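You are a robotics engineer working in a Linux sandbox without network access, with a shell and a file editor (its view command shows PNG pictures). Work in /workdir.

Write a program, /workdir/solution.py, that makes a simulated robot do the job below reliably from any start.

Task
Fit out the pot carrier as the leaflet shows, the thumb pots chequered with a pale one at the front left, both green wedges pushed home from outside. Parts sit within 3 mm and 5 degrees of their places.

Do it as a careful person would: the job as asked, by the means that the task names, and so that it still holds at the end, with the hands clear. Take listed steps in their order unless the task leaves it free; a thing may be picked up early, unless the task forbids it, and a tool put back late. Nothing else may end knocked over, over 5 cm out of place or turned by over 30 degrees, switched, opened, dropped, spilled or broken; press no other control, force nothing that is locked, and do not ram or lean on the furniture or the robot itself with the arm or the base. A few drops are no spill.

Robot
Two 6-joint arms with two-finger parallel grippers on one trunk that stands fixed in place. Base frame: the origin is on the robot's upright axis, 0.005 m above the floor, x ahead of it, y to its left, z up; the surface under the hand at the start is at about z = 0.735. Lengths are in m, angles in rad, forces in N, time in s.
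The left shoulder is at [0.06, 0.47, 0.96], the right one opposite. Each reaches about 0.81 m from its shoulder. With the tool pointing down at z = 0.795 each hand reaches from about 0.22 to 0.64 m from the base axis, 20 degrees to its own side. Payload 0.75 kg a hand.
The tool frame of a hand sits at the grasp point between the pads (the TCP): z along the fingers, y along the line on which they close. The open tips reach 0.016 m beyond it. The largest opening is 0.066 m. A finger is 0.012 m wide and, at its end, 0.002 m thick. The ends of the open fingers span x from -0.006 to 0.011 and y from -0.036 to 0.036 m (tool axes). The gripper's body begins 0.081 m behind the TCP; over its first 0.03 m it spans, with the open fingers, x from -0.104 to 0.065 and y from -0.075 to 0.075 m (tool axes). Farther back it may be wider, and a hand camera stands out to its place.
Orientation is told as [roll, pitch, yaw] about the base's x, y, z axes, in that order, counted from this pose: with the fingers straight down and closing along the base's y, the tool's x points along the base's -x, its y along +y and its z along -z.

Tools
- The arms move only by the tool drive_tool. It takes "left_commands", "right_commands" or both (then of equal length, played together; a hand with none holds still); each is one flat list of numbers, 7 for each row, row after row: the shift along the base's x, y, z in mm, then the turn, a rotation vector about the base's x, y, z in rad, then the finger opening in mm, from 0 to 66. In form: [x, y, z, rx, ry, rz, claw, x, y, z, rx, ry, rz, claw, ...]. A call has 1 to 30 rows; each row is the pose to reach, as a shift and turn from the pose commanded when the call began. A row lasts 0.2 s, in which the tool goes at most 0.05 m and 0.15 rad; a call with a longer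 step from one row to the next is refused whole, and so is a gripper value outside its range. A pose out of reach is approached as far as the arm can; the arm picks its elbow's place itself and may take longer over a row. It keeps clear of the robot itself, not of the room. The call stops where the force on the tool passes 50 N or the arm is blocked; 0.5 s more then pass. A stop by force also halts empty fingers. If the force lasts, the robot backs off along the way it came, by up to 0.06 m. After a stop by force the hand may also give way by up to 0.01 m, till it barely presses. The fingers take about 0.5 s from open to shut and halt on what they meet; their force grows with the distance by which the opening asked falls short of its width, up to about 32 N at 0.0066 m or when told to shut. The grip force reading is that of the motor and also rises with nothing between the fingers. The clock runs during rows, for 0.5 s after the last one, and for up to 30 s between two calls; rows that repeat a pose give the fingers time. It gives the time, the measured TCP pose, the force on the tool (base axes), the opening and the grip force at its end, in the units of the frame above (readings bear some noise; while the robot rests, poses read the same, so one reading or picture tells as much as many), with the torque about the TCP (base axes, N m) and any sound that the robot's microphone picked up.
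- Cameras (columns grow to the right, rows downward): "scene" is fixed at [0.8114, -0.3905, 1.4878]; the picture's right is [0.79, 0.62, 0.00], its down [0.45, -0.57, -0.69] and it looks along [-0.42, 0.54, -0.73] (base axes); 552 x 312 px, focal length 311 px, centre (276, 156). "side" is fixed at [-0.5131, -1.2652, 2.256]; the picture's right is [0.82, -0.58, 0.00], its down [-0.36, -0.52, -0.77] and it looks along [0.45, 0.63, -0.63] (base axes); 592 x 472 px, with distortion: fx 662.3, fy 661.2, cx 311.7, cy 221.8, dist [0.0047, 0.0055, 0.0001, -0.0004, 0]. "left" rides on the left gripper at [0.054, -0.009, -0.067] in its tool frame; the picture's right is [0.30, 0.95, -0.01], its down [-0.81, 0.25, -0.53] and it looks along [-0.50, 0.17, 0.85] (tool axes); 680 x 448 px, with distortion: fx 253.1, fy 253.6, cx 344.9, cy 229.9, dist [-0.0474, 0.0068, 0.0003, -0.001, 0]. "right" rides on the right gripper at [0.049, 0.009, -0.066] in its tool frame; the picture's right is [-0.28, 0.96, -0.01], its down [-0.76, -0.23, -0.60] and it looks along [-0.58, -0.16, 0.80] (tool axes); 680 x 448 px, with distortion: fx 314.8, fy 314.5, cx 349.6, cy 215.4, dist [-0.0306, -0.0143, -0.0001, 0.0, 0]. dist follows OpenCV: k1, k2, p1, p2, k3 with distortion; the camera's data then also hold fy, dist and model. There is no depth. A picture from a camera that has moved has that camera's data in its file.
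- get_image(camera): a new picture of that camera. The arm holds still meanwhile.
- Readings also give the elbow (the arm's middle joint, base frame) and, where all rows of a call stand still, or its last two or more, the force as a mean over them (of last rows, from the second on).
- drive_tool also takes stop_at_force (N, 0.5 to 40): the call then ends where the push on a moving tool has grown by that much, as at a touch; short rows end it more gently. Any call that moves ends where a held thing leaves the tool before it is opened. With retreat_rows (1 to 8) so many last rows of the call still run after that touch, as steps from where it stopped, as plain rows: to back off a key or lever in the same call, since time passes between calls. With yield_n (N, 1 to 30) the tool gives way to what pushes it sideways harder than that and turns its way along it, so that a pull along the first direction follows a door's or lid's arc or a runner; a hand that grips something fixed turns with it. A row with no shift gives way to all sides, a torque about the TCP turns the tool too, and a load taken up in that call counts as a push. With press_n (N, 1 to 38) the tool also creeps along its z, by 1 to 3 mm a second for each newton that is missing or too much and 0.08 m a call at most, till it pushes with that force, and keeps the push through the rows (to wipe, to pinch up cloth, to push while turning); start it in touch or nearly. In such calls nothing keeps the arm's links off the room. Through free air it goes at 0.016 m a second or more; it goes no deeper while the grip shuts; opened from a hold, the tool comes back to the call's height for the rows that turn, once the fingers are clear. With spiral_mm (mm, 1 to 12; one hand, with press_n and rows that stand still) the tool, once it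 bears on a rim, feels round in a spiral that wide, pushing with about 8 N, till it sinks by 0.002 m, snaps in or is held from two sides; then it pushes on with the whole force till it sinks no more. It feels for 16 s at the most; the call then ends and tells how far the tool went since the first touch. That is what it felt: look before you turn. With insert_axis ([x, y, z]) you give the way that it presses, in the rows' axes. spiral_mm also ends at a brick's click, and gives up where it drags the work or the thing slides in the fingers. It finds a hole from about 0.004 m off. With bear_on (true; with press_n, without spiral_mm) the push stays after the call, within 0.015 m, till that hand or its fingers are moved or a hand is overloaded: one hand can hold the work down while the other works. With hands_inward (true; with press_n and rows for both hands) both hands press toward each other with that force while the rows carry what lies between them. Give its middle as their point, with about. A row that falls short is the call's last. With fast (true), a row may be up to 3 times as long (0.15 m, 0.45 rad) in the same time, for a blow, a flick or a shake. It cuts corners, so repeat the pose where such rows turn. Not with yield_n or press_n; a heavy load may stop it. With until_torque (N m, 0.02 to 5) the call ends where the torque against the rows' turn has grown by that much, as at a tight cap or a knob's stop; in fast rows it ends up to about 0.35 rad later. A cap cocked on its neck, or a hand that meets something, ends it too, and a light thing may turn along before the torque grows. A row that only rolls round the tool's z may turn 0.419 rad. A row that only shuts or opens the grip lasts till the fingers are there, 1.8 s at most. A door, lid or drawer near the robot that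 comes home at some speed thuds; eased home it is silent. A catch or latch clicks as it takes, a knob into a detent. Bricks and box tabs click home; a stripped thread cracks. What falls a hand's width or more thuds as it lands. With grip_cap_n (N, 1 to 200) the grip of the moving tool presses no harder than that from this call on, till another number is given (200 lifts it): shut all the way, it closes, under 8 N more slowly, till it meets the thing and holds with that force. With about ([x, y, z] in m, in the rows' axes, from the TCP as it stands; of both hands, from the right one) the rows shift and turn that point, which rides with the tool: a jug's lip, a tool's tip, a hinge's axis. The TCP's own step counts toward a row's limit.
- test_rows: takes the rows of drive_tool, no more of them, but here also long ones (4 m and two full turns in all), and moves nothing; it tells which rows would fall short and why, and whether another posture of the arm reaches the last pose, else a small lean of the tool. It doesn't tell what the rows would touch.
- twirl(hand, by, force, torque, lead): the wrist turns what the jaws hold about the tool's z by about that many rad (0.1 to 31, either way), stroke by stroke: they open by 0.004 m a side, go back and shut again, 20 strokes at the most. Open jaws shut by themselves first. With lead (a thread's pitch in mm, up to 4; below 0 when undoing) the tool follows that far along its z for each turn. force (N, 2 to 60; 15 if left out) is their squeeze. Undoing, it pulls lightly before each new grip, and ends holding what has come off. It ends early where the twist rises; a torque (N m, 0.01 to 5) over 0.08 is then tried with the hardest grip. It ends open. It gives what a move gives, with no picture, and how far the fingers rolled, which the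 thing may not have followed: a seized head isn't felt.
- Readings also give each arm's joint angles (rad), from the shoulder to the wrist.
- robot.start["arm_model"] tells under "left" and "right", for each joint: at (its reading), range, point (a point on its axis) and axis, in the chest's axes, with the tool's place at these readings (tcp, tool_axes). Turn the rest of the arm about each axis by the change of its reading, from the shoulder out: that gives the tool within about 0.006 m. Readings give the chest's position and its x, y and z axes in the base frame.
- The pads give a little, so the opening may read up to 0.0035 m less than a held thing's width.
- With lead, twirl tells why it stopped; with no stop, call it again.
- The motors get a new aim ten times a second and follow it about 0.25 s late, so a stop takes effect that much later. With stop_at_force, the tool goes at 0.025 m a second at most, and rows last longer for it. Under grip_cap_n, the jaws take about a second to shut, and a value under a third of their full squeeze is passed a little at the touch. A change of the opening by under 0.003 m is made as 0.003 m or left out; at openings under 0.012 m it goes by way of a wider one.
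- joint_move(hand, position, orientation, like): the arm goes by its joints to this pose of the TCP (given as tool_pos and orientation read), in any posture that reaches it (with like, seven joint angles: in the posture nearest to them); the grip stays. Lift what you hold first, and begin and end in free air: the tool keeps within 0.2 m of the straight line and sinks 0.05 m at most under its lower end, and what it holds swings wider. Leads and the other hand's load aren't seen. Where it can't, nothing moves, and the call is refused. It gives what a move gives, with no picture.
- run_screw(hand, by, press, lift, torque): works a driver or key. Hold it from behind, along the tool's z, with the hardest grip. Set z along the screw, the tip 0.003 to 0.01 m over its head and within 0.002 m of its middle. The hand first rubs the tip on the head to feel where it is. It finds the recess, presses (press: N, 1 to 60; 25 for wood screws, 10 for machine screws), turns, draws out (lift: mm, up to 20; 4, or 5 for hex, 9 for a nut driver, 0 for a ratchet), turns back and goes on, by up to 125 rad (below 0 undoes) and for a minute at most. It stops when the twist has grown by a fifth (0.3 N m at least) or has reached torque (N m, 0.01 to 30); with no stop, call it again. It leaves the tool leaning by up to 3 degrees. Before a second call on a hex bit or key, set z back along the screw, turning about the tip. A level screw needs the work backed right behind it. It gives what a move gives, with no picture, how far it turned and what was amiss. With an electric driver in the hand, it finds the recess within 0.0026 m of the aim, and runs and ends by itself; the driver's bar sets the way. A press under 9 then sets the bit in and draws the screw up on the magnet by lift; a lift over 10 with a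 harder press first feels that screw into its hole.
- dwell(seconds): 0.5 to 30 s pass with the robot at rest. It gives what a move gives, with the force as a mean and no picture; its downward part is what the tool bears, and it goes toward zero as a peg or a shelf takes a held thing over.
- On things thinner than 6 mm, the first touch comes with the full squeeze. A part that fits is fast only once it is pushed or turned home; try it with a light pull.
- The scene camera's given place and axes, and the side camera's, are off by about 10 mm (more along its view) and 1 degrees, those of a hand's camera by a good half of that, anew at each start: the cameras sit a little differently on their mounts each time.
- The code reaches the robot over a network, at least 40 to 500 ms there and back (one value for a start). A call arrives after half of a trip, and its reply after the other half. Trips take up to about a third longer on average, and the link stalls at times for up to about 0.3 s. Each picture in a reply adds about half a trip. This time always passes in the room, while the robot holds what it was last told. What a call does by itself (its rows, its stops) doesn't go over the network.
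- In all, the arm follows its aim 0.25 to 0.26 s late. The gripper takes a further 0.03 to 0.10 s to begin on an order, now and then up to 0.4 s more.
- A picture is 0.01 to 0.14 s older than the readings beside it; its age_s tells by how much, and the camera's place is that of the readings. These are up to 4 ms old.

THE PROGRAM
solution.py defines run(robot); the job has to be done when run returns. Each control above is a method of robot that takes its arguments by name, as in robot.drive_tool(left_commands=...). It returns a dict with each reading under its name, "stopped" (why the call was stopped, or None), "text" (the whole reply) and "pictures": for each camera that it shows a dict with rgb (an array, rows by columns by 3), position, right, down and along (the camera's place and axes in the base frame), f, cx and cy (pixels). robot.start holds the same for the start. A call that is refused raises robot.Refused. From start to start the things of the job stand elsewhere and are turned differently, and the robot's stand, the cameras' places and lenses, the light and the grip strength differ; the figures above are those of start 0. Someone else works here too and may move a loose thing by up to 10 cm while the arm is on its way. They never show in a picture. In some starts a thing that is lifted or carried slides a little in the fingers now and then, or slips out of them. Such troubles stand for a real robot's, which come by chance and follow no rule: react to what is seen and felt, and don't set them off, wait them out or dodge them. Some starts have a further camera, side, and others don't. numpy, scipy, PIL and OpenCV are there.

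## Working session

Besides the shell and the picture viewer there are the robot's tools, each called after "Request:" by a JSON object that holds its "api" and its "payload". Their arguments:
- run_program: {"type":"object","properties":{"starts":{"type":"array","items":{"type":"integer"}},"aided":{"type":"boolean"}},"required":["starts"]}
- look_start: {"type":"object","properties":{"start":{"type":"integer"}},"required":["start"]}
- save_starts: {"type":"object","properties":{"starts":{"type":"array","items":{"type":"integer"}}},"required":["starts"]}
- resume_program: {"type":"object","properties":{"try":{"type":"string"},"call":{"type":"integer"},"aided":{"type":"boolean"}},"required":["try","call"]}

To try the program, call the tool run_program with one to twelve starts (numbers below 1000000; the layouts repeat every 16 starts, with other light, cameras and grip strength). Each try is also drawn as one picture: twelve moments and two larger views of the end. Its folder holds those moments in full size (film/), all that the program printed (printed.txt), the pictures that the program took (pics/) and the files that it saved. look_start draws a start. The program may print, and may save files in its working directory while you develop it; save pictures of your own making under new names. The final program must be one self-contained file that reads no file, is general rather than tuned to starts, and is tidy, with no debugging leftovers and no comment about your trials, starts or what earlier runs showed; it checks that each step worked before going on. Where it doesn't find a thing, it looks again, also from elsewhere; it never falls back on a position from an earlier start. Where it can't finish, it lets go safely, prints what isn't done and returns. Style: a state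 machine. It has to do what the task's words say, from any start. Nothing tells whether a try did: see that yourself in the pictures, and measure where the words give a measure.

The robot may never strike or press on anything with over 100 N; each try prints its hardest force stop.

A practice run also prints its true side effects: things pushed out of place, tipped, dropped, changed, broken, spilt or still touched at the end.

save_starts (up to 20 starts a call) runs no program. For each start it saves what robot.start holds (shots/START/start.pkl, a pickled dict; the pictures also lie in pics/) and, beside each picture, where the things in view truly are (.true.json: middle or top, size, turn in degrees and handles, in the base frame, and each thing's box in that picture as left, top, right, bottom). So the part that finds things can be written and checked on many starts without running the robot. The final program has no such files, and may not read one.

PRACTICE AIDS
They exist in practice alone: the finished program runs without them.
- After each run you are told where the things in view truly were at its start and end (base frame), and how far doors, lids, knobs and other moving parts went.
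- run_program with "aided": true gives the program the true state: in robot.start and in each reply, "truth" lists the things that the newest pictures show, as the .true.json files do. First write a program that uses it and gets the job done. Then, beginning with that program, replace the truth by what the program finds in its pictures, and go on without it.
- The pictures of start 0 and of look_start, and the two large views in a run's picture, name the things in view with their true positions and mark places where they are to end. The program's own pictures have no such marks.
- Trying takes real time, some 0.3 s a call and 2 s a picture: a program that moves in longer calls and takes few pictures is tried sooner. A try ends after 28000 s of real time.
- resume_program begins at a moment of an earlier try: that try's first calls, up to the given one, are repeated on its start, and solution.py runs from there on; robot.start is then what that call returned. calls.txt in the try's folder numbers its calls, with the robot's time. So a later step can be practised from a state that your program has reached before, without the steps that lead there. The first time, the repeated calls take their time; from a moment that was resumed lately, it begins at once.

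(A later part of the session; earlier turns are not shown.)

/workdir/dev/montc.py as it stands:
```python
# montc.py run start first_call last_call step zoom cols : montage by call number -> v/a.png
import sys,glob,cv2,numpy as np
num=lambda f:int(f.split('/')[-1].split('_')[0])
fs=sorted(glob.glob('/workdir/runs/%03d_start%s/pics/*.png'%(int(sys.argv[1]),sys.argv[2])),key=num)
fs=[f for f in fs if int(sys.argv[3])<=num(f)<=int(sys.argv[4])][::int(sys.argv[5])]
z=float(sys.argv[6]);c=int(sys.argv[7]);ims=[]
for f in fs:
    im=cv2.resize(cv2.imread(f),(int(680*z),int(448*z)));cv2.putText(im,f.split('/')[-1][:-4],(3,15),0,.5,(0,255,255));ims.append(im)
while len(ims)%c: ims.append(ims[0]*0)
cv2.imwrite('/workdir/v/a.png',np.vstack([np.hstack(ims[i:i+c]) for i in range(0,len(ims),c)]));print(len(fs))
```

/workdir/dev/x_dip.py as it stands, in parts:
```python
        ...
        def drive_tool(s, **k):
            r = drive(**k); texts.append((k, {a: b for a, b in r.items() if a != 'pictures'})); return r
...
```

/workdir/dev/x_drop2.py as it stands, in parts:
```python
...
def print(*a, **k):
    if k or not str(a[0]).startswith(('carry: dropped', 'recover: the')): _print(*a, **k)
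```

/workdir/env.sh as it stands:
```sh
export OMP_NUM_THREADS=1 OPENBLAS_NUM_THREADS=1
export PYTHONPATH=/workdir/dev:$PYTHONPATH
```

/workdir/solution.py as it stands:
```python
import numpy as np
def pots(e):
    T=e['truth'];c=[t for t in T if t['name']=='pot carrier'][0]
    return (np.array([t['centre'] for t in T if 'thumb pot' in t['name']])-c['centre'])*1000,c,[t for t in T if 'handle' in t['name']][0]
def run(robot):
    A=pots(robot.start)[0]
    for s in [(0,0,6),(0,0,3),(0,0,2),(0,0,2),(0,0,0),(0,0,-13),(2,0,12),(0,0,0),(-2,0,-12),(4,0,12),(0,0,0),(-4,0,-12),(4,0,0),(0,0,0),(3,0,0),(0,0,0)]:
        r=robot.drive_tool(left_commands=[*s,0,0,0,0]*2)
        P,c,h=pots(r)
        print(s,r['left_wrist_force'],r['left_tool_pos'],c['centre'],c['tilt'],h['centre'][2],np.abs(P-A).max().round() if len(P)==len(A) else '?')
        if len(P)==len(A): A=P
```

Request:
{"api": "resume_program", "payload": {"try": "040_start245", "call": 763, "aided": true}}

```text
start 245: the program ran to its end; ended at 1324 s after 16 calls; force stops 0; side effects: carrier handle is still touched; picture: runs/044_start245/film.png
truly, at the start (base frame, m): pot carrier middle [0.515, 0.149, 0.824], turned -98.0 degrees; long divider middle [0.512, 0.335, 0.765], turned -6.0 degrees; black sign middle [0.355, 0.418, 0.778], turned -96.0 degrees; short divider middle [0.609, 0.156, 0.761], turned -98.0 degrees; short divider middle [0.698, 0.359, 0.761], turned -115.0 degrees; short divider middle [0.546, 0.512, 0.761], turned 166.0 degrees; pale thumb pot middle [0.324, -0.107, 0.78], turned -98.0 degrees; dark thumb pot middle [0.572, -0.104, 0.78], turned -74.0 degrees; dark thumb pot middle [0.388, -0.176, 0.78], turned 62.0 degrees; pale thumb pot middle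 [0.4, -0.092, 0.78], turned -104.0 degrees; pale thumb pot middle [0.498, -0.059, 0.78], turned -127.0 degrees; dark thumb pot middle [0.504, -0.19, 0.78], turned -83.0 degrees; dark thumb pot middle [0.58, -0.208, 0.78], turned -123.0 degrees; pale thumb pot middle [0.398, -0.268, 0.78], turned -107.0 degrees; carrier handle middle [0.403, 0.132, 0.752], turned -95.0 degrees; locking wedge middle [0.319, 0.183, 0.75], turned -106.0 degrees
truly, at the end (base frame, m): pot carrier middle [0.507, 0.146, 0.824], turned -91.0 degrees; long divider middle [0.512, 0.146, 0.769], turned -91.0 degrees; black sign middle [0.441, 0.146, 0.782], turned -91.0 degrees; short divider middle [0.51, 0.083, 0.769], turned -1.0 degrees; short divider middle [0.513, 0.207, 0.769], turned 179.0 degrees; short divider middle [0.512, 0.145, 0.769], turned 179.0 degrees; pale thumb pot middle [0.481, 0.238, 0.788], turned 89.0 degrees; dark thumb pot middle [0.48, 0.051, 0.788], turned -91.0 degrees; dark thumb pot middle [0.481, 0.176, 0.788], turned 89.0 degrees; pale thumb pot middle [0.543, 0.176, 0.788], turned -91.0 degrees; pale thumb pot middle [0.542, 0.051, 0.788], turned 89.0 degrees; dark thumb pot middle [0.544, 0.237, 0.788], turned 90.0 degrees; dark thumb pot middle [0.542, 0.114, 0.788], turned -91.0 degrees; pale thumb pot middle [0.48, 0.115, 0.788], turned -91.0 degrees; carrier handle middle [0.512, 0.145, 0.877], turned 89.0 degrees; locking wedge middle [0.319, 0.183, 0.75], turned -106.0 degrees
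(0, 0, 6) [-0.6, 0.7, 1.7] [0.5099, 0.1937, 0.8908] [0.504, 0.146, 0.824] 0 0.877 0.0
(0, 0, 3) [-1.3, -0.1, -1.3] [0.5087, 0.1939, 0.8911] [0.504, 0.146, 0.824] 0 0.877 1.0
(0, 0, 2) [-0.8, 0.8, -1.2] [0.5082, 0.1939, 0.8914] [0.503, 0.147, 0.824] 0 0.877 1.0
(0, 0, 2) [-0.9, 0.3, -3.3] [0.5078, 0.1944, 0.892] [0.503, 0.147, 0.824] 0 0.878 1.0
(0, 0, 0) [-0.5, 0.3, -3.3] [0.5078, 0.1944, 0.8921] [0.503, 0.147, 0.824] 0 0.878 0.0
(0, 0, -13) [0.7, 0.5, 10.1] [0.5096, 0.1936, 0.8907] [0.503, 0.147, 0.824] 0 0.877 1.0
(2, 0, 12) [-3.0, 0.7, -2.9] [0.5081, 0.1944, 0.8929] [0.503, 0.147, 0.824] 0 0.878 1.0
(0, 0, 0) [-3.1, -0.2, -2.2] [0.5081, 0.1944, 0.8929] [0.503, 0.147, 0.824] 0 0.878 0.0
(-2, 0, -12) [0.4, 0.2, 6.8] [0.5097, 0.1934, 0.8905] [0.503, 0.147, 0.824] 0 0.877 1.0
(4, 0, 12) [-6.8, 3.6, -1.2] [0.5106, 0.1928, 0.8961] [0.504, 0.147, 0.824] 0 0.882 1.0
(0, 0, 0) [-7.0, 3.4, -1.3] [0.5106, 0.1928, 0.8961] [0.504, 0.147, 0.824] 0 0.882 0.0
(-4, 0, -12) [1.8, 0.2, 9.3] [0.5106, 0.193, 0.8909] [0.504, 0.147, 0.824] 0 0.877 1.0
(4, 0, 0) [-7.7, 5.1, 4.7] [0.511, 0.1927, 0.8909] [0.504, 0.147, 0.824] 0 0.877 0.0
(0, 0, 0) [-8.3, 3.4, 4.6] [0.511, 0.1927, 0.8909] [0.504, 0.147, 0.824] 0 0.877 0.0
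(3, 0, 0) [-8.4, 4.6, 4.9] [0.5135, 0.1916, 0.8906] [0.507, 0.146, 0.824] 0 0.877 1.0
(0, 0, 0) [-8.2, 4.5, 5.1] [0.5135, 0.1916, 0.8906] [0.507, 0.146, 0.824] 0 0.877 0.0
```

```bash
cd /workdir && . ./env.sh && cp dev/sol_040.py solution.py && timeout 570 python3 dev/track.py 40 245 961 1092 | tail -n +6 | cut -c1-100
```

```text
963_left True [508.9 149.7 -90. ] 0.92    2,-4   0,-4   4,-6  -0,-1   0,-5   5,-3  -1,-1   3,-6
966_left True [509.2 149.7 -90. ] 0.86    2,-4   0,-4   4,-6  -0,-1   0,-6   5,-4  -1,-1   0,-6
968_left True [509.1 149.7 -89.9] 0.93    2,-4   0,-4   4,-6   0,-2   0,-6   6,-4  -1,-1   4,-7
970_left True [509.1 149.6 -89.9] 0.84    2,-4   0,-4   4,-6   0,-2   0,-6   6,-3  -1,-1   4,-7
972_left True [509.2 149.7 -90. ] 0.90    2,-4   0,-4    .      .     0,-6   6,-3  -1,-1    .  
975_left True [509.2 149.7 -90. ] 0.87     .     0,-4   4,-6   0,-1   0,-6   6,-3  -1,-1   4,-7
977_left True [509.  149.6 -89.9] 0.93    2,-4   0,-4   4,-6   0,-1   0,-6   6,-3  -1,-1   4,-7
979_left True [509.1 149.7 -90. ] 0.93    2,-4   0,-4   5,-6   0,-2   0,-6   6,-4  -1,-1    .  
981_left True [509.  149.6 -90. ] 0.95    2,-4   0,-4   5,-6   0,-1    .     6,-4  -1,-1   4,-7
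983_left True [509.2 149.7 -90. ] 0.94     .      .     5,-6   0,-1    .      .    -1,-1   4,-7
985_left True [509.1 149.7 -89.8] 0.93    2,-4    .      .      .     0,-6    .      .      .  
987_left True [509.3 149.7 -89.9] 0.87    2,-4   0,-4   5,-6   0,-1   0,-6   6,-4  -1,-1   4,-7
989_left True [509.2 149.7 -90. ] 0.84    2,-4   0,-4    .     0,-1   0,-6   6,-4  -1,-1    .  
991_left True [509.3 149.7 -89.9] 0.87    2,-4   1,-3   6,-7    .     0,-6   7,-2    .      .  
993_left True [509.3 149.7 -89.9] 0.90    2,-4   1,-2    .      .     1,-6   7,-2    .      .  
996_left True [509.2 149.7 -89.9] 0.90    2,-4   1,-2    .      .     1,-6   7,-1    .      .  
998_left True [509.1 149.8 -89.9] 0.91    2,-4   1,-2    .      .     1,-6   7,-1    .      .  
1000_left True [509.  149.7 -89.9] 0.81    2,-4    .      .      .     1,-6   7,-1    .      .  
1005_left True [509.1 149.9 -89.8] 0.74     .      .      .      .     1,-6   7,-1    .      .  
1007_left True [509.3 149.9 -89.8] 0.79    1, 1    .      .      .     1,-6   7,-1    .      .  
1011_left True [509.2 149.8 -89.8] 0.72     .      .      .      .     1,-6   7,-2    .      .  
1013_left True [509.2 149.9 -89.8] 0.77   -0, 0    .      .      .     1,-6   7,-2    .      .  
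1016_left True [509.3 149.9 -89.8] 0.79   -0, 1    .     6,-7    .     1,-6   6,-3    .      .  
1018_left True [509.4 149.9 -89.9] 0.85   -1, 2   1,-3   6,-6   0,-1   0,-6    .    -1,-1   4,-7
1020_left True [509.2 149.7 -89.9] 0.82   -1, 2   1,-3   6,-6   0,-2   0,-6   6,-3  -1,-1   4,-7
1022_left True [509.4 149.8 -89.9] 0.78   -1, 2   1,-3   6,-6   0,-2   0,-6   6,-3  -1,-1   4,-7
1024_left True [509.4 149.7 -89.9] 0.80     .     1,-3   6,-6   0,-2   0,-6   6,-3  -1,-1   4,-7
1026_left True [509.4 149.8 -89.9] 0.76   -1, 2   1,-3   6,-6   0,-2  -0,-6   6,-3  -1,-1   4,-7
1028_left True [509.5 149.8 -89.9] 0.78     .     1,-3   6,-6   0,-2  -0,-6   6,-3  -1,-1   4,-7
1031_left True [505.2 156.5 -85.5] 0.59   -1, 2   1,-3    .     0,-2    .      .    -1,-1    .  
1033_left True [497.1 162.2 -82. ] 0.56   -1, 2    .      .     0,-2    .      .    -1,-1    .  
1035_left False [496.9 162.2 -82.1] 0.21     .      .      .      .      .      .      .      .  
1038_left False [496.9 162.2 -82.1] 0.17     .      .      .      .      .      .      .      .  
1040_left False [496.9 162.2 -82.1] 0.11     .      .      .      .      .      .      .      .  
1045_left False [496.9 162.2 -82.1] 0.25     .      .      .      .      .      .      .      .  
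1047_left True [486.3 178.3 -80.4] 0.69     .      .      .    -4,-6    .      .    -6,-14    .  
1049_left True [469.3 177.6 -72.8] 0.75   -1, 2   1,-3   5,-6   1,-0   0,-6   6,-3    .      .  
1051_left True [467.4 177.9 -73. ] 0.91   -1, 2   0,-3   4,-6   1,-1   0,-5   6,-3   0,-2    .  
1053_left True [467.5 177.3 -73. ] 0.96   -1, 2   0,-3   5,-7    .     0,-5   6,-3   0,-3    .  
1055_left True [467.7 177.2 -73. ] 0.95   -1, 2   0,-3   5,-7    .     0,-5   6,-3   0,-3    .  
1057_left True [467.8 177.1 -73. ] 0.88     .    -0,-4    .      .     0,-5   6,-3   0,-3    .  
1063_left True [467.7 177.  -73.1] 0.87     .      .      .     1,-1   0,-5   6,-3  -2,-2    .  
1065_left True [467.8 177.  -73. ] 0.86     .     2, 1    .     1,-1   1,-4   6,-3  -2,-2    .  
1067_left True [467.8 176.8 -73.1] 0.83     .      .      .     1,-1   1,-4   6,-3  -2,-2    .  
1069_left True [467.9 176.7 -73.1] 0.85     .    -2,-0    .      .     1,-4   6,-3  -2,-2    .  
1071_left True [467.9 176.6 -73. ] 0.82     .      .      .     1,-1   1,-4   6,-3  -2,-2    .  
1073_left True [468.  176.9 -73.1] 0.88     .     1, 2    .     1,-1   1,-4   6,-3  -2,-2    .  
1076_left True [468.  176.6 -73. ] 0.90     .     2, 1   5,-7   1,-1   1,-5   6,-3  -1,-1    .  
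1079_left True [468.  176.7 -73. ] 0.90   -1, 2   2, 1   5,-7   1,-1   1,-5   6,-3  -1,-1   4,-7
1081_left True [468.2 176.7 -73.1] 0.79    0, 2   2, 1   5,-7   1,-0   1,-5   7,-3  -1,-1   4,-7
1083_left True [468.4 176.6 -73.1] 0.91   -0, 2   2, 1   5,-7   1,-0   1,-5   6,-3  -1,-1   5,-7
1085_left True [468.4 176.7 -73. ] 0.89     .     2, 1   5,-7   1,-0   1,-5   6,-3  -1,-1    .  
1087_left True [468.4 176.8 -73. ] 0.89     .     2, 1   5,-7   1,-0   1,-5   6,-3  -1,-1    .  
1089_left True [468.4 176.7 -73. ] 0.92     .     2, 1   5,-7   1,-0   1,-5   6,-3  -1,-1    .  
1091_left True [468.6 176.5 -73. ] 0.89     .     2, 1   5,-7   1,-0   1,-5   6,-3   2,-3    .  
```

```bash
cd /workdir && . ./env.sh && ls runs/040_start241/pics | grep png | sort -n | tail -1; python3 dev/montc.py 40 241 930 1130 2 0.3 8
```

```text
1128_left.png
48
```

View /workdir/v/a.png

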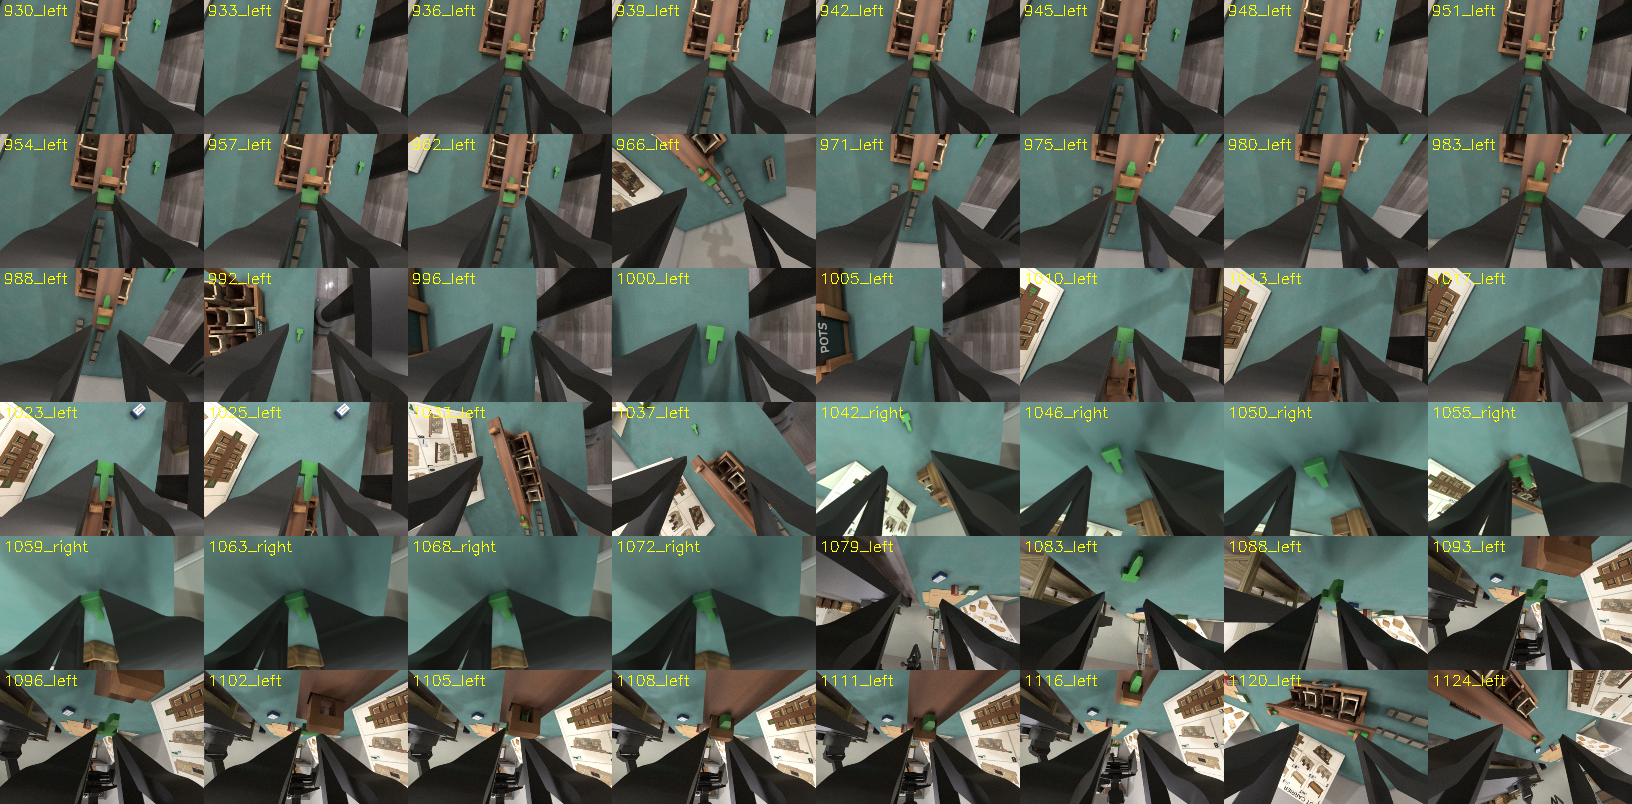

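```bash
cd /workdir && sed -n '1,42p;65,480p' src/g_plan.py
```

```text
# ---------------------------------------------------------------- seats, grips and plans

class Seat:
    """Where a part is to be set down: its pose on a parent, and the way in.

    The part comes from the direction `way`. Its gates are the distances from home, in mm of the
    drawings, at which it has to enter a narrow opening.
    """

    def __init__(self, name, kind, parent, home, gates=(), way=UP, pale=None):
        self.name, self.kind, self.parent, self.home = name, kind, parent, home
        self.gates, self.own_way, self.pale = np.array(gates) * MM, np.array(way, float), pale
        self.entry = max(self.gates, default=(RIM - FLOOR) * MM * (parent.kind == "carrier"))
        self.tight = len(gates) > 0
        self.part, self.tries = None, 0

    @property
    def way(self):
        return self.parent.place[:3, :3] @ self.own_way

    def places(self, scale):
        """All the poses in which the part looks as it should."""
        homes = [self.home @ twin for twin in twins(self.kind)]
        return [self.parent.place @ pose(home[:3, 3] * scale, home[:3, :3]) for home in homes]

    def twin_of(self, place):
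        return np.argmax([np.trace((inv(home) @ place)[:3, :3]) for home in self.places(1)])

    def nearest(self, place, scale):
        return self.places(scale)[self.twin_of(place)]


@functools.lru_cache(None)
def twins(kind):
    """The turns that leave a part as it looks."""
    rolled = pose(UP * SOLIDS[kind].high[2], rot_x(np.pi))
    others = {"wedge": [rolled], "handle": [HALF_TURN, rolled, HALF_TURN @ rolled]}
    return [np.eye(4)] + others.get(kind, [HALF_TURN])


PINCH = np.array([TIP_MIDDLE, 0, TIP - 4]) * MM
AT_PINCH = pose(PINCH)


class Purpose(enum.Enum):
    CARRY = enum.auto()
    TOW = enum.auto()
    SLIDE = enum.auto()
    HAND_OVER = enum.auto()


class Grip:
    """A way to hold a part. The finger ends reach down to `foot` and close along `across`."""

    def __init__(self, foot, across, up, tilt, width, cost):
        self.width, self.cost = width, cost + (tilt / (50 * DEG)) ** 2
        self.point = foot + up * (4 * np.cos(tilt) + 5.3 * abs(np.sin(tilt))) * MM
        along = rot_exp(across * tilt) @ -up
        rot = np.array([np.cross(across, along), across, along]).T
        self.local = pose(self.point - rot @ PINCH, rot)

    def tool(self, place, slack):
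        """The tool's pose where the closing fingers have yet to turn the part by the slack."""
        point, across = apply(place, self.point), place[:3, :3] @ self.local[:3, 1]
        axis = unit(np.cross(UP, across)) if self.width < 0.01 else UP
        return pose(point, rot_exp(axis * slack)) @ pose(-point) @ place @ self.local


def carrying_sites(kind):
    """Where a part can be held: foot, closing line, width and cost."""
    return {
        "long divider": [((x, 0, 15), Y_AXIS, 7.8, (x / 45) ** 2)
                         for x in (-80, -42, -20, 20, 42, 80)],
        "short divider": [((x, 0, z), Y_AXIS, 7.8, (x / 45) ** 2 + (z - 15) / 2)
                          for x in (-42, -26, 0, 26, 42) for z in (15, 21.5)],
        "sign": [((x, 0, SIGN_HIGH - 17.5), Y_AXIS, 3.9, (x / 20) ** 2) for x in (-14, 0, 14)],
        "pot": [((0, 0, POT_RIM - depth), across, width - depth / 6, (20 - depth) / 6)
                for across, width in ((X_AXIS, 43), (Y_AXIS, 44)) for depth in (12, 20)],
        "handle": [((x, 0, 2.5), Y_AXIS, 33.8, (x / 22) ** 2) for x in (-40, -18, 0, 18, 40)],
        "wedge": [((-16, 0, 2.8), Y_AXIS, 19.6, 0)],
    }[kind]


def towing_sites(kind):
    if kind == "handle":
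        return [((x, 0, 2.5), Y_AXIS, 33.8, 0) for x in (-157, -115, 115, 157)]
    return [((x, 0, TENON_TOP - 13), *how) for x in (-134.4, 134.4)
            for how in ((Y_AXIS, 20, 0), (X_AXIS, 10, 3))]


def fallen_sites(kind, up):
    if kind == "pot":
        return [(UP * 17 - up * 3, across, 35, 0) for across in (X_AXIS, Y_AXIS) if not across @ up]
    half_long, half_thick, high = SOLIDS[kind].high / MM
    spots = {"sign": (12, 22), "short divider": (22, 36, 50), "long divider": (20, 42, 84)}[kind]
    sites = [((x * side, 0, high / 2), UP, high, (x / 45) ** 2) for x in spots for side in (1, -1)]
    if kind == "sign":
        sites += [((0, 0, z), X_AXIS, 2 * half_long, 2) for z in (8, 20, 32, 46)]
    return [(foot - up * depth * half_thick, across, width, cost + 4 * (0.5 - depth))
            for foot, across, width, cost in sites for depth in (0.5, 0.1)]


def pressing_sites(kind, up):
    """Spots just over a fallen part, for fingers that are shut."""
    middle, half = SOLIDS[kind].middle / MM, (SOLIDS[kind].high - SOLIDS[kind].middle) / MM
    over, shares = (1.5, (0,)) if kind == "pot" and not up[2] else (4, (-0.6, -0.25, 0.25, 0.6))
    return [(middle + up * (half + over) + X_AXIS * half * share, across, 0, (2 * share) ** 2)
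            for share in shares for across in np.eye(3) if not across @ up]


def has_fallen(part):
    return part.kind in TOPPLED and part.place[2, 2] < np.cos(45 * DEG)


def grips_at(sites, up, scale):
    return [Grip(np.array(foot) * MM * scale, across * flip, up, tilt * DEG, width * MM * scale, cost)
            for foot, across, width, cost in sites
            for flip in (1, -1) for tilt in (-55, 55, *range(-60, 61, 10))]


def grips_for(part, scale, purpose):
    kind, up = part.kind, UP
    if purpose in (Purpose.HAND_OVER, Purpose.SLIDE):
        up = max((X_AXIS, -X_AXIS, Y_AXIS, -Y_AXIS, -UP) if kind == "pot" else (Y_AXIS, -Y_AXIS),
                 key=lambda side: side @ part.place[2, :3])
        sites = pressing_sites(kind, up) if purpose is Purpose.SLIDE else fallen_sites(kind, up)
    else:
        sites = towing_sites(kind) if purpose is Purpose.TOW else carrying_sites(kind)
    grips = grips_at(sites, up, scale)
    for grip in grips if kind == "wedge" else ():
        lean_over_tenon = max(0, 0.1 - grip.local[0, 2])
        grip.cost += (lean_over_tenon / 0.4) ** 2
    underside = min(part.solid.corners @ up)
    return [grip for grip in grips if min(apply(grip.local, PALM.corners) @ up) > underside + 0.009]


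class Move:
    """One hand takes a part with a grip and sets it into a seat, tows it there or hands it on."""

    def __init__(self, hand, part, grip, slack, opening, seat, twin, purpose):
        self.hand, self.part, self.grip, self.slack = hand, part, grip, slack
        self.opening, self.seat, self.twin, self.purpose = opening, seat, twin, purpose
        self.start, self.hold = part.place, grip.local @ AT_PINCH
        self.troubles, self.drifts = 0, []

    def shapes(self, scene):
        """The room that the move takes at both of its ends."""
        place, chain = self.seat.places(scene.scale)[self.twin], self.hand.chain
        return (chain.shapes(self.grip.tool(self.start, self.slack), self.opening)
                + chain.shapes(place @ self.grip.local, self.opening)
                + [scene.shape(self.part, place)])


def rise_of(tool):
    """The steepest way up that stays in the plane between the fingers."""
    return unit(UP - tool[:3, 1] * tool[2, 1])


def table_seat(scene, kind, place):
    local = inv(scene.table.place) @ place
    return Seat("table", kind, scene.table, pose(local[:3, 3] / scene.scale, local[:3, :3]))


def strain_along(hand, tools, way, spare=0.0):
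    moved = tools.copy()
    moved[..., :3, 3] += way
    return np.maximum(hand.chain.strain(tools, spare), hand.chain.strain(moved, spare))


LET_GO, RACK, WITHIN_HANDLE = 0.011, 0.018, 0.028
SELF_GUARD = 0.021  # about as near as the robot lets a hand come to its trunk
NO_PLAN = (np.inf, None)


class Planner:
    """Weighs the ways to move one part by the arm's posture and by the room that the hand has.

    A hold is a hand with a grip. Movable bodies may be in the way, at a price.
    """

    def __init__(self, scene, part, movable=(), purpose=Purpose.CARRY):
        self.scene, self.part, self.movable, self.purpose = scene, part, movable, purpose
        self.others = scene.shapes([part, *movable])
        self.holds = list(itertools.product(scene.hands.values(),
                                            grips_for(part, scene.scale, purpose)))
        loose = scene.shape(part).corners()[:, 2].min() < scene.table_z + 2.3 * MM
        self.slacks = (0, -10, 10, -20, 20, -28, 28, -36, 36) if loose else (0, -7, 7)
        if purpose is not Purpose.CARRY or part.kind == "handle":
            self.slacks = (0,)
        self.spare = 0.003 * isinstance(part.parent, Hand)

    def in_the_way(self, shapes):
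        return [body for body in self.movable
                if clearance(shapes, [self.scene.shape(body)], 0.008) < 0.008]

    def crowding(self, hand, tool, gap, place):
        scene, spare, own = self.scene, self.spare, [self.scene.shape(self.part, place)]
        shapes = hand.chain.shapes(tool, gap)
        body = room_for(scene, shapes[2:], self.others + own, 0.025)
        if body + spare < 0.005 or (not spare and clearance(shapes[:2], own, 0.003) < 0.003):
            return np.inf
        fingers = clearance(shapes[:2], self.others, 0.007)
        corners = np.concatenate([shape.corners() for shape in shapes[:2]]) - UP * scene.table_z
        if min(fingers - 0.0005, corners[:, 2].min()) + spare < 0:
            return np.inf
        on_rack = corners[:, 2] < np.minimum(RACK, scene.ground.height[scene.ground.cells(corners)])
        to_trunk = clearance(shapes[:3], [scene.trunk], SELF_GUARD)
        return (((0.025 - body) / 0.01) ** 2 + ((0.007 - fingers) / 0.004) ** 2
                + ((SELF_GUARD - to_trunk) / 0.003) ** 2
                + 30 * scene.ground.risk(shapes[2], scene.table_z) + 0.25 * on_rack.sum()
                + 7 * len(self.in_the_way(shapes + own)))

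    def can_shut(self, tool, opening, width):
        """Whether the fingers would meet nothing else on their way to the part."""
        return all(clearance(finger_shapes(tool, gap), self.others, 0.002) > 0
                   for gap in np.arange(width + 0.003, opening - 0.003, 0.01))

    def pick(self, hand, grip):
        """The cost of taking the part where it is, with the best slack and opening."""
        options, place = [], self.part.place
        on_handle = self.part.kind == "wedge" and self.part.parent.kind == "carrier"
        widest = 0 if self.purpose is Purpose.SLIDE else WITHIN_HANDLE if on_handle else OPEN
        for slack in np.array(self.slacks) * DEG:
            cost = strain_along(hand, grip.tool(place, slack), UP * 0.01) + abs(slack) / (6 * DEG)
            cost += (slack / (14 * DEG)) ** 2 * (self.part.kind == "pot")
            options += [(cost + extra, (slack, min(widest, grip.width + 2 * margin * MM)))
                        for margin, extra in ((13, 0), (9, 0.2), (5.5, 0.8), (3.8, 2.5))]

        def further_cost(option):
            tool, opening = grip.tool(place, option[0]), option[1]
            cost = self.crowding(hand, tool, opening, place)
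            return cost if cost < np.inf and self.can_shut(tool, opening, grip.width) else np.inf

        return cheapest(options, further_cost)

    def put(self, hand, grip, seat):
        """The cost of setting the part into a seat, and which way round that is best done."""
        places = seat.places(self.scene.scale)
        costs = strain_along(hand, places @ grip.local, seat.way * (seat.entry + 0.012), self.spare)
        return cheapest(zip(costs, itertools.count()), lambda k: self.crowding(
            hand, places[k] @ grip.local, grip.width + LET_GO, places[k]))

    def distrust(self, hand, grip):
        """A cost for holds like those with which this part has given trouble."""
        ways = [offset(failed.local, grip.local) / np.repeat((0.015, 0.3), 3)
                for its_hand, failed in self.part.failed_holds if its_hand is hand]
        return sum(3 * np.exp(-way @ way) for way in ways)

    def picks(self):
        """Cost, slack and opening for each hold that can take the part where it is."""
        found = {hold: self.pick(*hold) for hold in self.holds}
        return {hold: (cost + hold[1].cost + self.distrust(*hold), how)
                for hold, (cost, how) in found.items() if how}

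    def move(self, hold, seat, twin=0):
        return Move(hold[0], self.part, hold[1], *self.picks[hold][1], seat, twin, self.purpose)

    def direct(self, seat):
        """The cost of the best single move into the seat, and that move."""
        put = functools.lru_cache(None)(lambda hold: self.put(*hold, seat))
        options = [(cost, hold) for hold, (cost, _) in self.picks.items()]
        cost, hold = cheapest(options, lambda hold: 1.5 * put(hold)[0])
        return (cost, self.move(hold, seat, put(hold)[1])) if hold else NO_PLAN

    def free_places(self):
        """Poses at which the part may stand on bare table."""
        scene, ground = self.scene, self.scene.ground
        room = ground.room(self.others)
        places = np.array([flat_pose(x, y, scene.table_z, yaw)
                           for x, y in ground.spots[::2, ::2][room[::2, ::2] > 0.025]
                           for yaw in np.arange(0, 2 * np.pi, np.pi / 8)]).reshape(-1, 4, 4)
        outline = self.part.solid.outline[::3] * scene.scale
        spare = room[ground.cells(outline @ places[:, :2, :3].transpose(0, 2, 1)
                                  + places[:, None, :2, 3])].min(1)
        return places[spare > 0.012], (0.02 / spare[spare > 0.012]) ** 2

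    def best_stop(self, *stages, keep_off=()):
        """The best pose on the table for a hold of each stage: cost, pose and the first hold.

        A stage gives the cost so far for each of its holds.
        """
        places, bounds = self.free_places()
        apart = np.linalg.norm(places - self.part.place, axis=1)
        bounds += 2 * apart[:, 3]
        if not self.spare:
            bounds[(apart[:, 3] < 0.015) & (apart[:, 0] < 0.25)] = np.inf
        tables = []
        for costs in stages:
            holds = sorted(costs, key=costs.get)[:20]
            table = np.array([costs[hand, grip] + strain_along(hand, places @ grip.local, UP * 0.03)
                              for hand, grip in holds]).reshape(len(holds), len(places))
            bounds += table.min(0, initial=np.inf)
            tables.append((holds, table))

        def chosen(k):
            for holds, table in tables:
                options = [(table[h, k] - table[:, k].min(), holds[h])
                           for h in np.argsort(table[:, k])[:3]]
                yield cheapest(options, lambda hold: self.crowding(
                    hold[0], places[k] @ hold[1].local, min(OPEN, hold[1].width + 0.02), places[k]))

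        def further_cost(k):
            if clearance([self.scene.shape(self.part, places[k])], keep_off, 0.04) < 0.04:
                return np.inf
            return sum(cost for cost, _ in chosen(k))

        cost, k = cheapest([(bounds[k], k) for k in np.argsort(bounds)[:1500]], further_cost)
        if k is None:
            return np.inf, None, None
        return cost, table_seat(self.scene, self.part.kind, places[k]), next(chosen(k))[1]

    def onto_table(self, *later_stages, keep_off=()):
        firsts = {hold: cost for hold, (cost, _) in self.picks.items()}
        cost, stop, hold = self.best_stop(firsts, *later_stages, keep_off=keep_off)
        return (cost + 2.5, self.move(hold, stop)) if stop else NO_PLAN

    def puts(self, seat):
        return {hold: 1.5 * self.put(*hold, seat)[0] + hold[1].cost for hold in self.holds}

    def by_way_of_table(self, seat):
        """The cost of the best pair of moves with a stop on the table, and the first of them."""
        return self.onto_table(self.puts(seat)) if self.picks else NO_PLAN


def best_of(plans):
    return min(plans, key=lambda plan: plan[0], default=NO_PLAN)


class Meeting:
    """Weighs the poses in mid-air at which one hand can take a fallen part over from the other.

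    A taker that can't seat the part stands it on the table. The sign can't stand, so it is then
    taken by its side and handed back.
    """

    def __init__(self, scene, part, seat):
        self.scene, self.part, self.planner = scene, part, Planner(scene, part)
        self.takes = self.planner.puts(seat)
        if part.kind == "sign":
            sideways = grips_at([((13, 0, 14), Y_AXIS, 3.9, 0)], X_AXIS, scene.scale)
            stopgaps = list(itertools.product(scene.hands.values(), sideways))
            detour = 2 + min(self.takes.values())
        else:
            stopgaps, detour = self.planner.holds, 8
        for hold in stopgaps:
            self.takes[hold] = min(self.takes.get(hold, np.inf), detour + hold[1].cost)
        random = np.random.default_rng(len(part.failed_holds))
        turns = Rotation.from_quat(random.normal(size=(40000, 4))).as_matrix()
        middle = np.array([seat.parent.place[0, 3], 0, scene.table_z])
        low, high = middle + (-0.13, -0.2, 0.17), middle + (0.06, 0.2, 0.35)
        self.places = np.array([pose(random.uniform(low, high), turn)
                                for turn in turns[turns[:, 2, 2] > 0.5]])

    @staticmethod
    def opening(grip):
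        return min(OPEN, grip.width + 0.02)

    def best(self, giver, grip):
        """For the giver's grip: the cost, and the part's pose with the taker's grip."""
        scene, taker = self.scene, self.scene.other_hand(giver)
        strains = giver.chain.strain(self.places @ grip.local)
        places, strains, options = self.places[strains < 6], strains[strains < 6], []
        for (hand, taking), cost in self.takes.items():
            if hand is taker:
                costs = cost + strains + strain_along(taker, places @ taking.local, UP * 0.03)
                options += [(costs[k], (places[k], taking)) for k in np.argsort(costs)[:3]]

        def crowding(option):
            place, taking = option
            tool, load = place @ taking.local, [scene.shape(self.part, place)]
            gives = giver.chain.shapes(place @ grip.local, grip.width + LET_GO)
            takes = [shape for height in (0, 0.03) for shape in taker.chain.shapes(
                shifted(tool, rise_of(tool) * height), self.opening(taking))]
            apart = min(clearance(gives, takes, 0.015), clearance(load, takes[2:4], 0.015),
                        room_for(scene, gives + takes + load, self.planner.others, 0.045) / 3)
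            return ((0.015 - apart) / 0.005) ** 2 if apart > 0.004 else np.inf

        return cheapest(options, crowding)


def plan_handover(scene, part, seat, movable):
    """The cost of picking a fallen part up and handing it over, and the move that picks it up."""
    planner, meeting = Planner(scene, part, movable, Purpose.HAND_OVER), Meeting(scene, part, seat)
    options = sorted(planner.picks, key=lambda hold: planner.picks[hold][0])[:16]
    cost, hold = cheapest([(planner.picks[hold][0], hold) for hold in options],
                          lambda hold: meeting.best(*hold)[0] / 2)
    return (cost, planner.move(hold, seat)) if hold else NO_PLAN


def plan_transfer(scene, parts, seat, movable=()):
    if has_fallen(parts[0]):
        return plan_handover(scene, parts[0], seat, movable)
    planners = [Planner(scene, part, movable) for part in parts]
    best = best_of(planner.direct(seat) for planner in planners)
    if best[0] > 7:
        easiest = min(planners, key=lambda planner: best_of(planner.picks.values())[0])
        best = best_of([best, easiest.by_way_of_table(seat)])
    return best


def plan_clearing(scene, parts, seat):
    """A move that takes a pot out of the way of one of these parts."""
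    movable = [pot for pot in scene.of_kind("pot") if pot.parent is scene.table and pot not in parts]
    cost, wanted = plan_transfer(scene, parts, seat, movable) if movable else NO_PLAN
    if wanted is None:
        return NO_PLAN
    room = wanted.shapes(scene)
    more, move = best_of(Planner(scene, pot).onto_table(keep_off=room)
                         for pot in Planner(scene, wanted.part, movable).in_the_way(room))
    return cost + max(0, more - 7), move


def plan_tows(scene, part, places):
    """For each pose, the cost and the move of a tow as far toward it as the way is free."""
    planner, here = Planner(scene, part, purpose=Purpose.TOW), scene.shape(part)
    others = [scene.shape(body) for body in scene.bodies if part not in (body, body.parent)]
    bare = (scene.ground.room([]) > 0.012) | scene.ground.under(here)
    least = [clearance([here], [other], 0.008) - 0.001 for other in others]

    def is_free(place):
        shape = scene.shape(part, place)
        return bare[scene.ground.under(shape)].all() and all(
            clearance([shape], [other], room) >= room for other, room in zip(others, least))

    for goal in places:
        free = list(itertools.takewhile(is_free, (between(part.place, goal, k / 8)
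                                                  for k in range(1, 9))))
        cost, hold = best_of((cost + hand.chain.strain(free[-1] @ grip.local), (hand, grip))
                             for (hand, grip), (cost, _) in planner.picks.items() if free)
        if cost < np.inf:
            place, way, (hand, grip) = free[-1], offset(part.place, free[-1]), hold
            cost += planner.crowding(hand, place @ grip.local, grip.width + LET_GO, place)
            far = (np.hypot(*way[:2]) / 0.04) ** 2 + (way[5] / (15 * DEG)) ** 2
            yield (cost + (4 + far if part.kind == "carrier" else 2 + far / 5),
                   planner.move(hold, table_seat(scene, part.kind, place)))


def plan_towing(scene, parts, seat):
    """A tow of the carrier or the handle that brings the seat within reach or frees the part."""
    here, part = seat.parent.place, parts[0]
    options = list(plan_tows(scene, seat.parent, [
        shifted(here, (x, y, 0)) @ flat_pose(0, 0, 0, turn * DEG)
        for x in (0.03, 0, -0.03, -0.06, -0.1) for y in (-0.06, -0.03, 0, 0.03, 0.06, 0.1)
        for turn in range(-20, 21, 10) if x or y or turn]))
    for handle in scene.of_kind("handle"):
        apart = clearance([scene.shape(handle)], [scene.shape(part)], 0.05)
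        if handle.parent is scene.table and apart < 0.05:
            options += plan_tows(scene, handle, [
                handle.place @ flat_pose(along, aside, 0, turn * DEG) for turn in (-7, 0, 7)
                for along in (-0.08, 0, 0.08) for aside in (-0.04, -0.02, 0, 0.02, 0.04)])

    def after(option, rest_of_cost):
        cost, move = option
        with scene.supposing(move.part, move.seat.places(scene.scale)[0]):
            return cost + rest_of_cost(), move
```

```bash
cd /workdir && cat > solution.py <<'E'
import numpy as np
def pots(e):
    T=e['truth'];c=[t for t in T if t['name']=='pot carrier'][0]
    return (np.array([t['centre'] for t in T if 'thumb pot' in t['name']])-c['centre'])*1000,c,[t for t in T if 'handle' in t['name']][0]
def run(robot):
    A=pots(robot.start)[0];R=np.random.default_rng(1);n=0
    for k in range(40):
        s=np.r_[R.uniform(-4,4,2),R.uniform(7,13),R.uniform(-.02,.02,3)]
        for sg in (1,-1):
            r=robot.drive_tool(left_commands=[*(sg*s).tolist(),0]*2)
            P,c,h=pots(r)
            d=np.abs(P-A).max().round() if len(P)==len(A) else -1
            if d>1.5 or d<0:
                n+=1;print(k,sg,(s*[1,1,1,1e3,1e3,1e3]).round(),r['left_wrist_force'],r['left_tool_pos'],c['centre'],c['tilt'],h['centre'][2],d)
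            if len(P)==len(A): A=P
        if n>8: break
    print('end',k,c['centre'],h['centre'])
E
```

```text
(no output)
```

Request:
{"api": "resume_program", "payload": {"try": "040_start245", "call": 763, "aided": true}}

```text
start 245: the program ran to its end; ended at 1394 s after 80 calls; force stops 0; side effects: carrier handle is still touched; picture: runs/045_start245/film.png
truly, at the start (base frame, m): pot carrier middle [0.515, 0.149, 0.824], turned -98.0 degrees; long divider middle [0.512, 0.335, 0.765], turned -6.0 degrees; black sign middle [0.355, 0.418, 0.778], turned -96.0 degrees; short divider middle [0.609, 0.156, 0.761], turned -98.0 degrees; short divider middle [0.698, 0.359, 0.761], turned -115.0 degrees; short divider middle [0.546, 0.512, 0.761], turned 166.0 degrees; pale thumb pot middle [0.324, -0.107, 0.78], turned -98.0 degrees; dark thumb pot middle [0.572, -0.104, 0.78], turned -74.0 degrees; dark thumb pot middle [0.388, -0.176, 0.78], turned 62.0 degrees; pale thumb pot middle [0.4, -0.092, 0.78], turned -104.0 degrees; pale thumb pot middle [0.498, -0.059, 0.78], turned -127.0 degrees; dark thumb pot middle [0.504, -0.19, 0.78], turned -83.0 degrees; dark thumb pot middle [0.58, -0.208, 0.78], turned -123.0 degrees; pale thumb pot middle [0.398, -0.268, 0.78], turned -107.0 degrees; carrier handle middle [0.403, 0.132, 0.752], turned -95.0 degrees; locking wedge middle [0.319, 0.183, 0.75], turned -106.0 degrees
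truly, at the end (base frame, m): pot carrier middle [0.504, 0.148, 0.824], turned -91.0 degrees; long divider middle [0.509, 0.148, 0.769], turned -91.0 degrees; black sign middle [0.438, 0.149, 0.782], turned -91.0 degrees; short divider middle [0.507, 0.086, 0.769], turned -1.0 degrees; short divider middle [0.51, 0.209, 0.769], turned 179.0 degrees; short divider middle [0.509, 0.147, 0.769], turned 179.0 degrees; pale thumb pot middle [0.478, 0.24, 0.788], turned 89.0 degrees; dark thumb pot middle [0.476, 0.054, 0.788], turned -91.0 degrees; dark thumb pot middle [0.478, 0.178, 0.788], turned 90.0 degrees; pale thumb pot middle [0.539, 0.178, 0.788], turned -90.0 degrees; pale thumb pot middle [0.539, 0.053, 0.788], turned 89.0 degrees; dark thumb pot middle [0.541, 0.239, 0.788], turned 91.0 degrees; dark thumb pot middle [0.539, 0.117, 0.788], turned -91.0 degrees; pale thumb pot middle [0.476, 0.118, 0.788], turned -91.0 degrees; carrier handle middle [0.509, 0.148, 0.877], turned 89.0 degrees; locking wedge middle [0.319, 0.183, 0.75], turned -106.0 degrees
3 1 [-2. -2. 12. -9. -1. 19.] [0.2, -0.1, -1.7] [0.5068, 0.1946, 0.8917] [0.502, 0.147, 0.824] 0 0.877 2.0
33 1 [-3. -2. 10. -4. 12.  4.] [-2.0, 1.8, -1.8] [0.5067, 0.1941, 0.892] [0.502, 0.148, 0.824] 0 0.878 2.0
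end 39 [0.504, 0.148, 0.824] [0.509, 0.148, 0.877]
```

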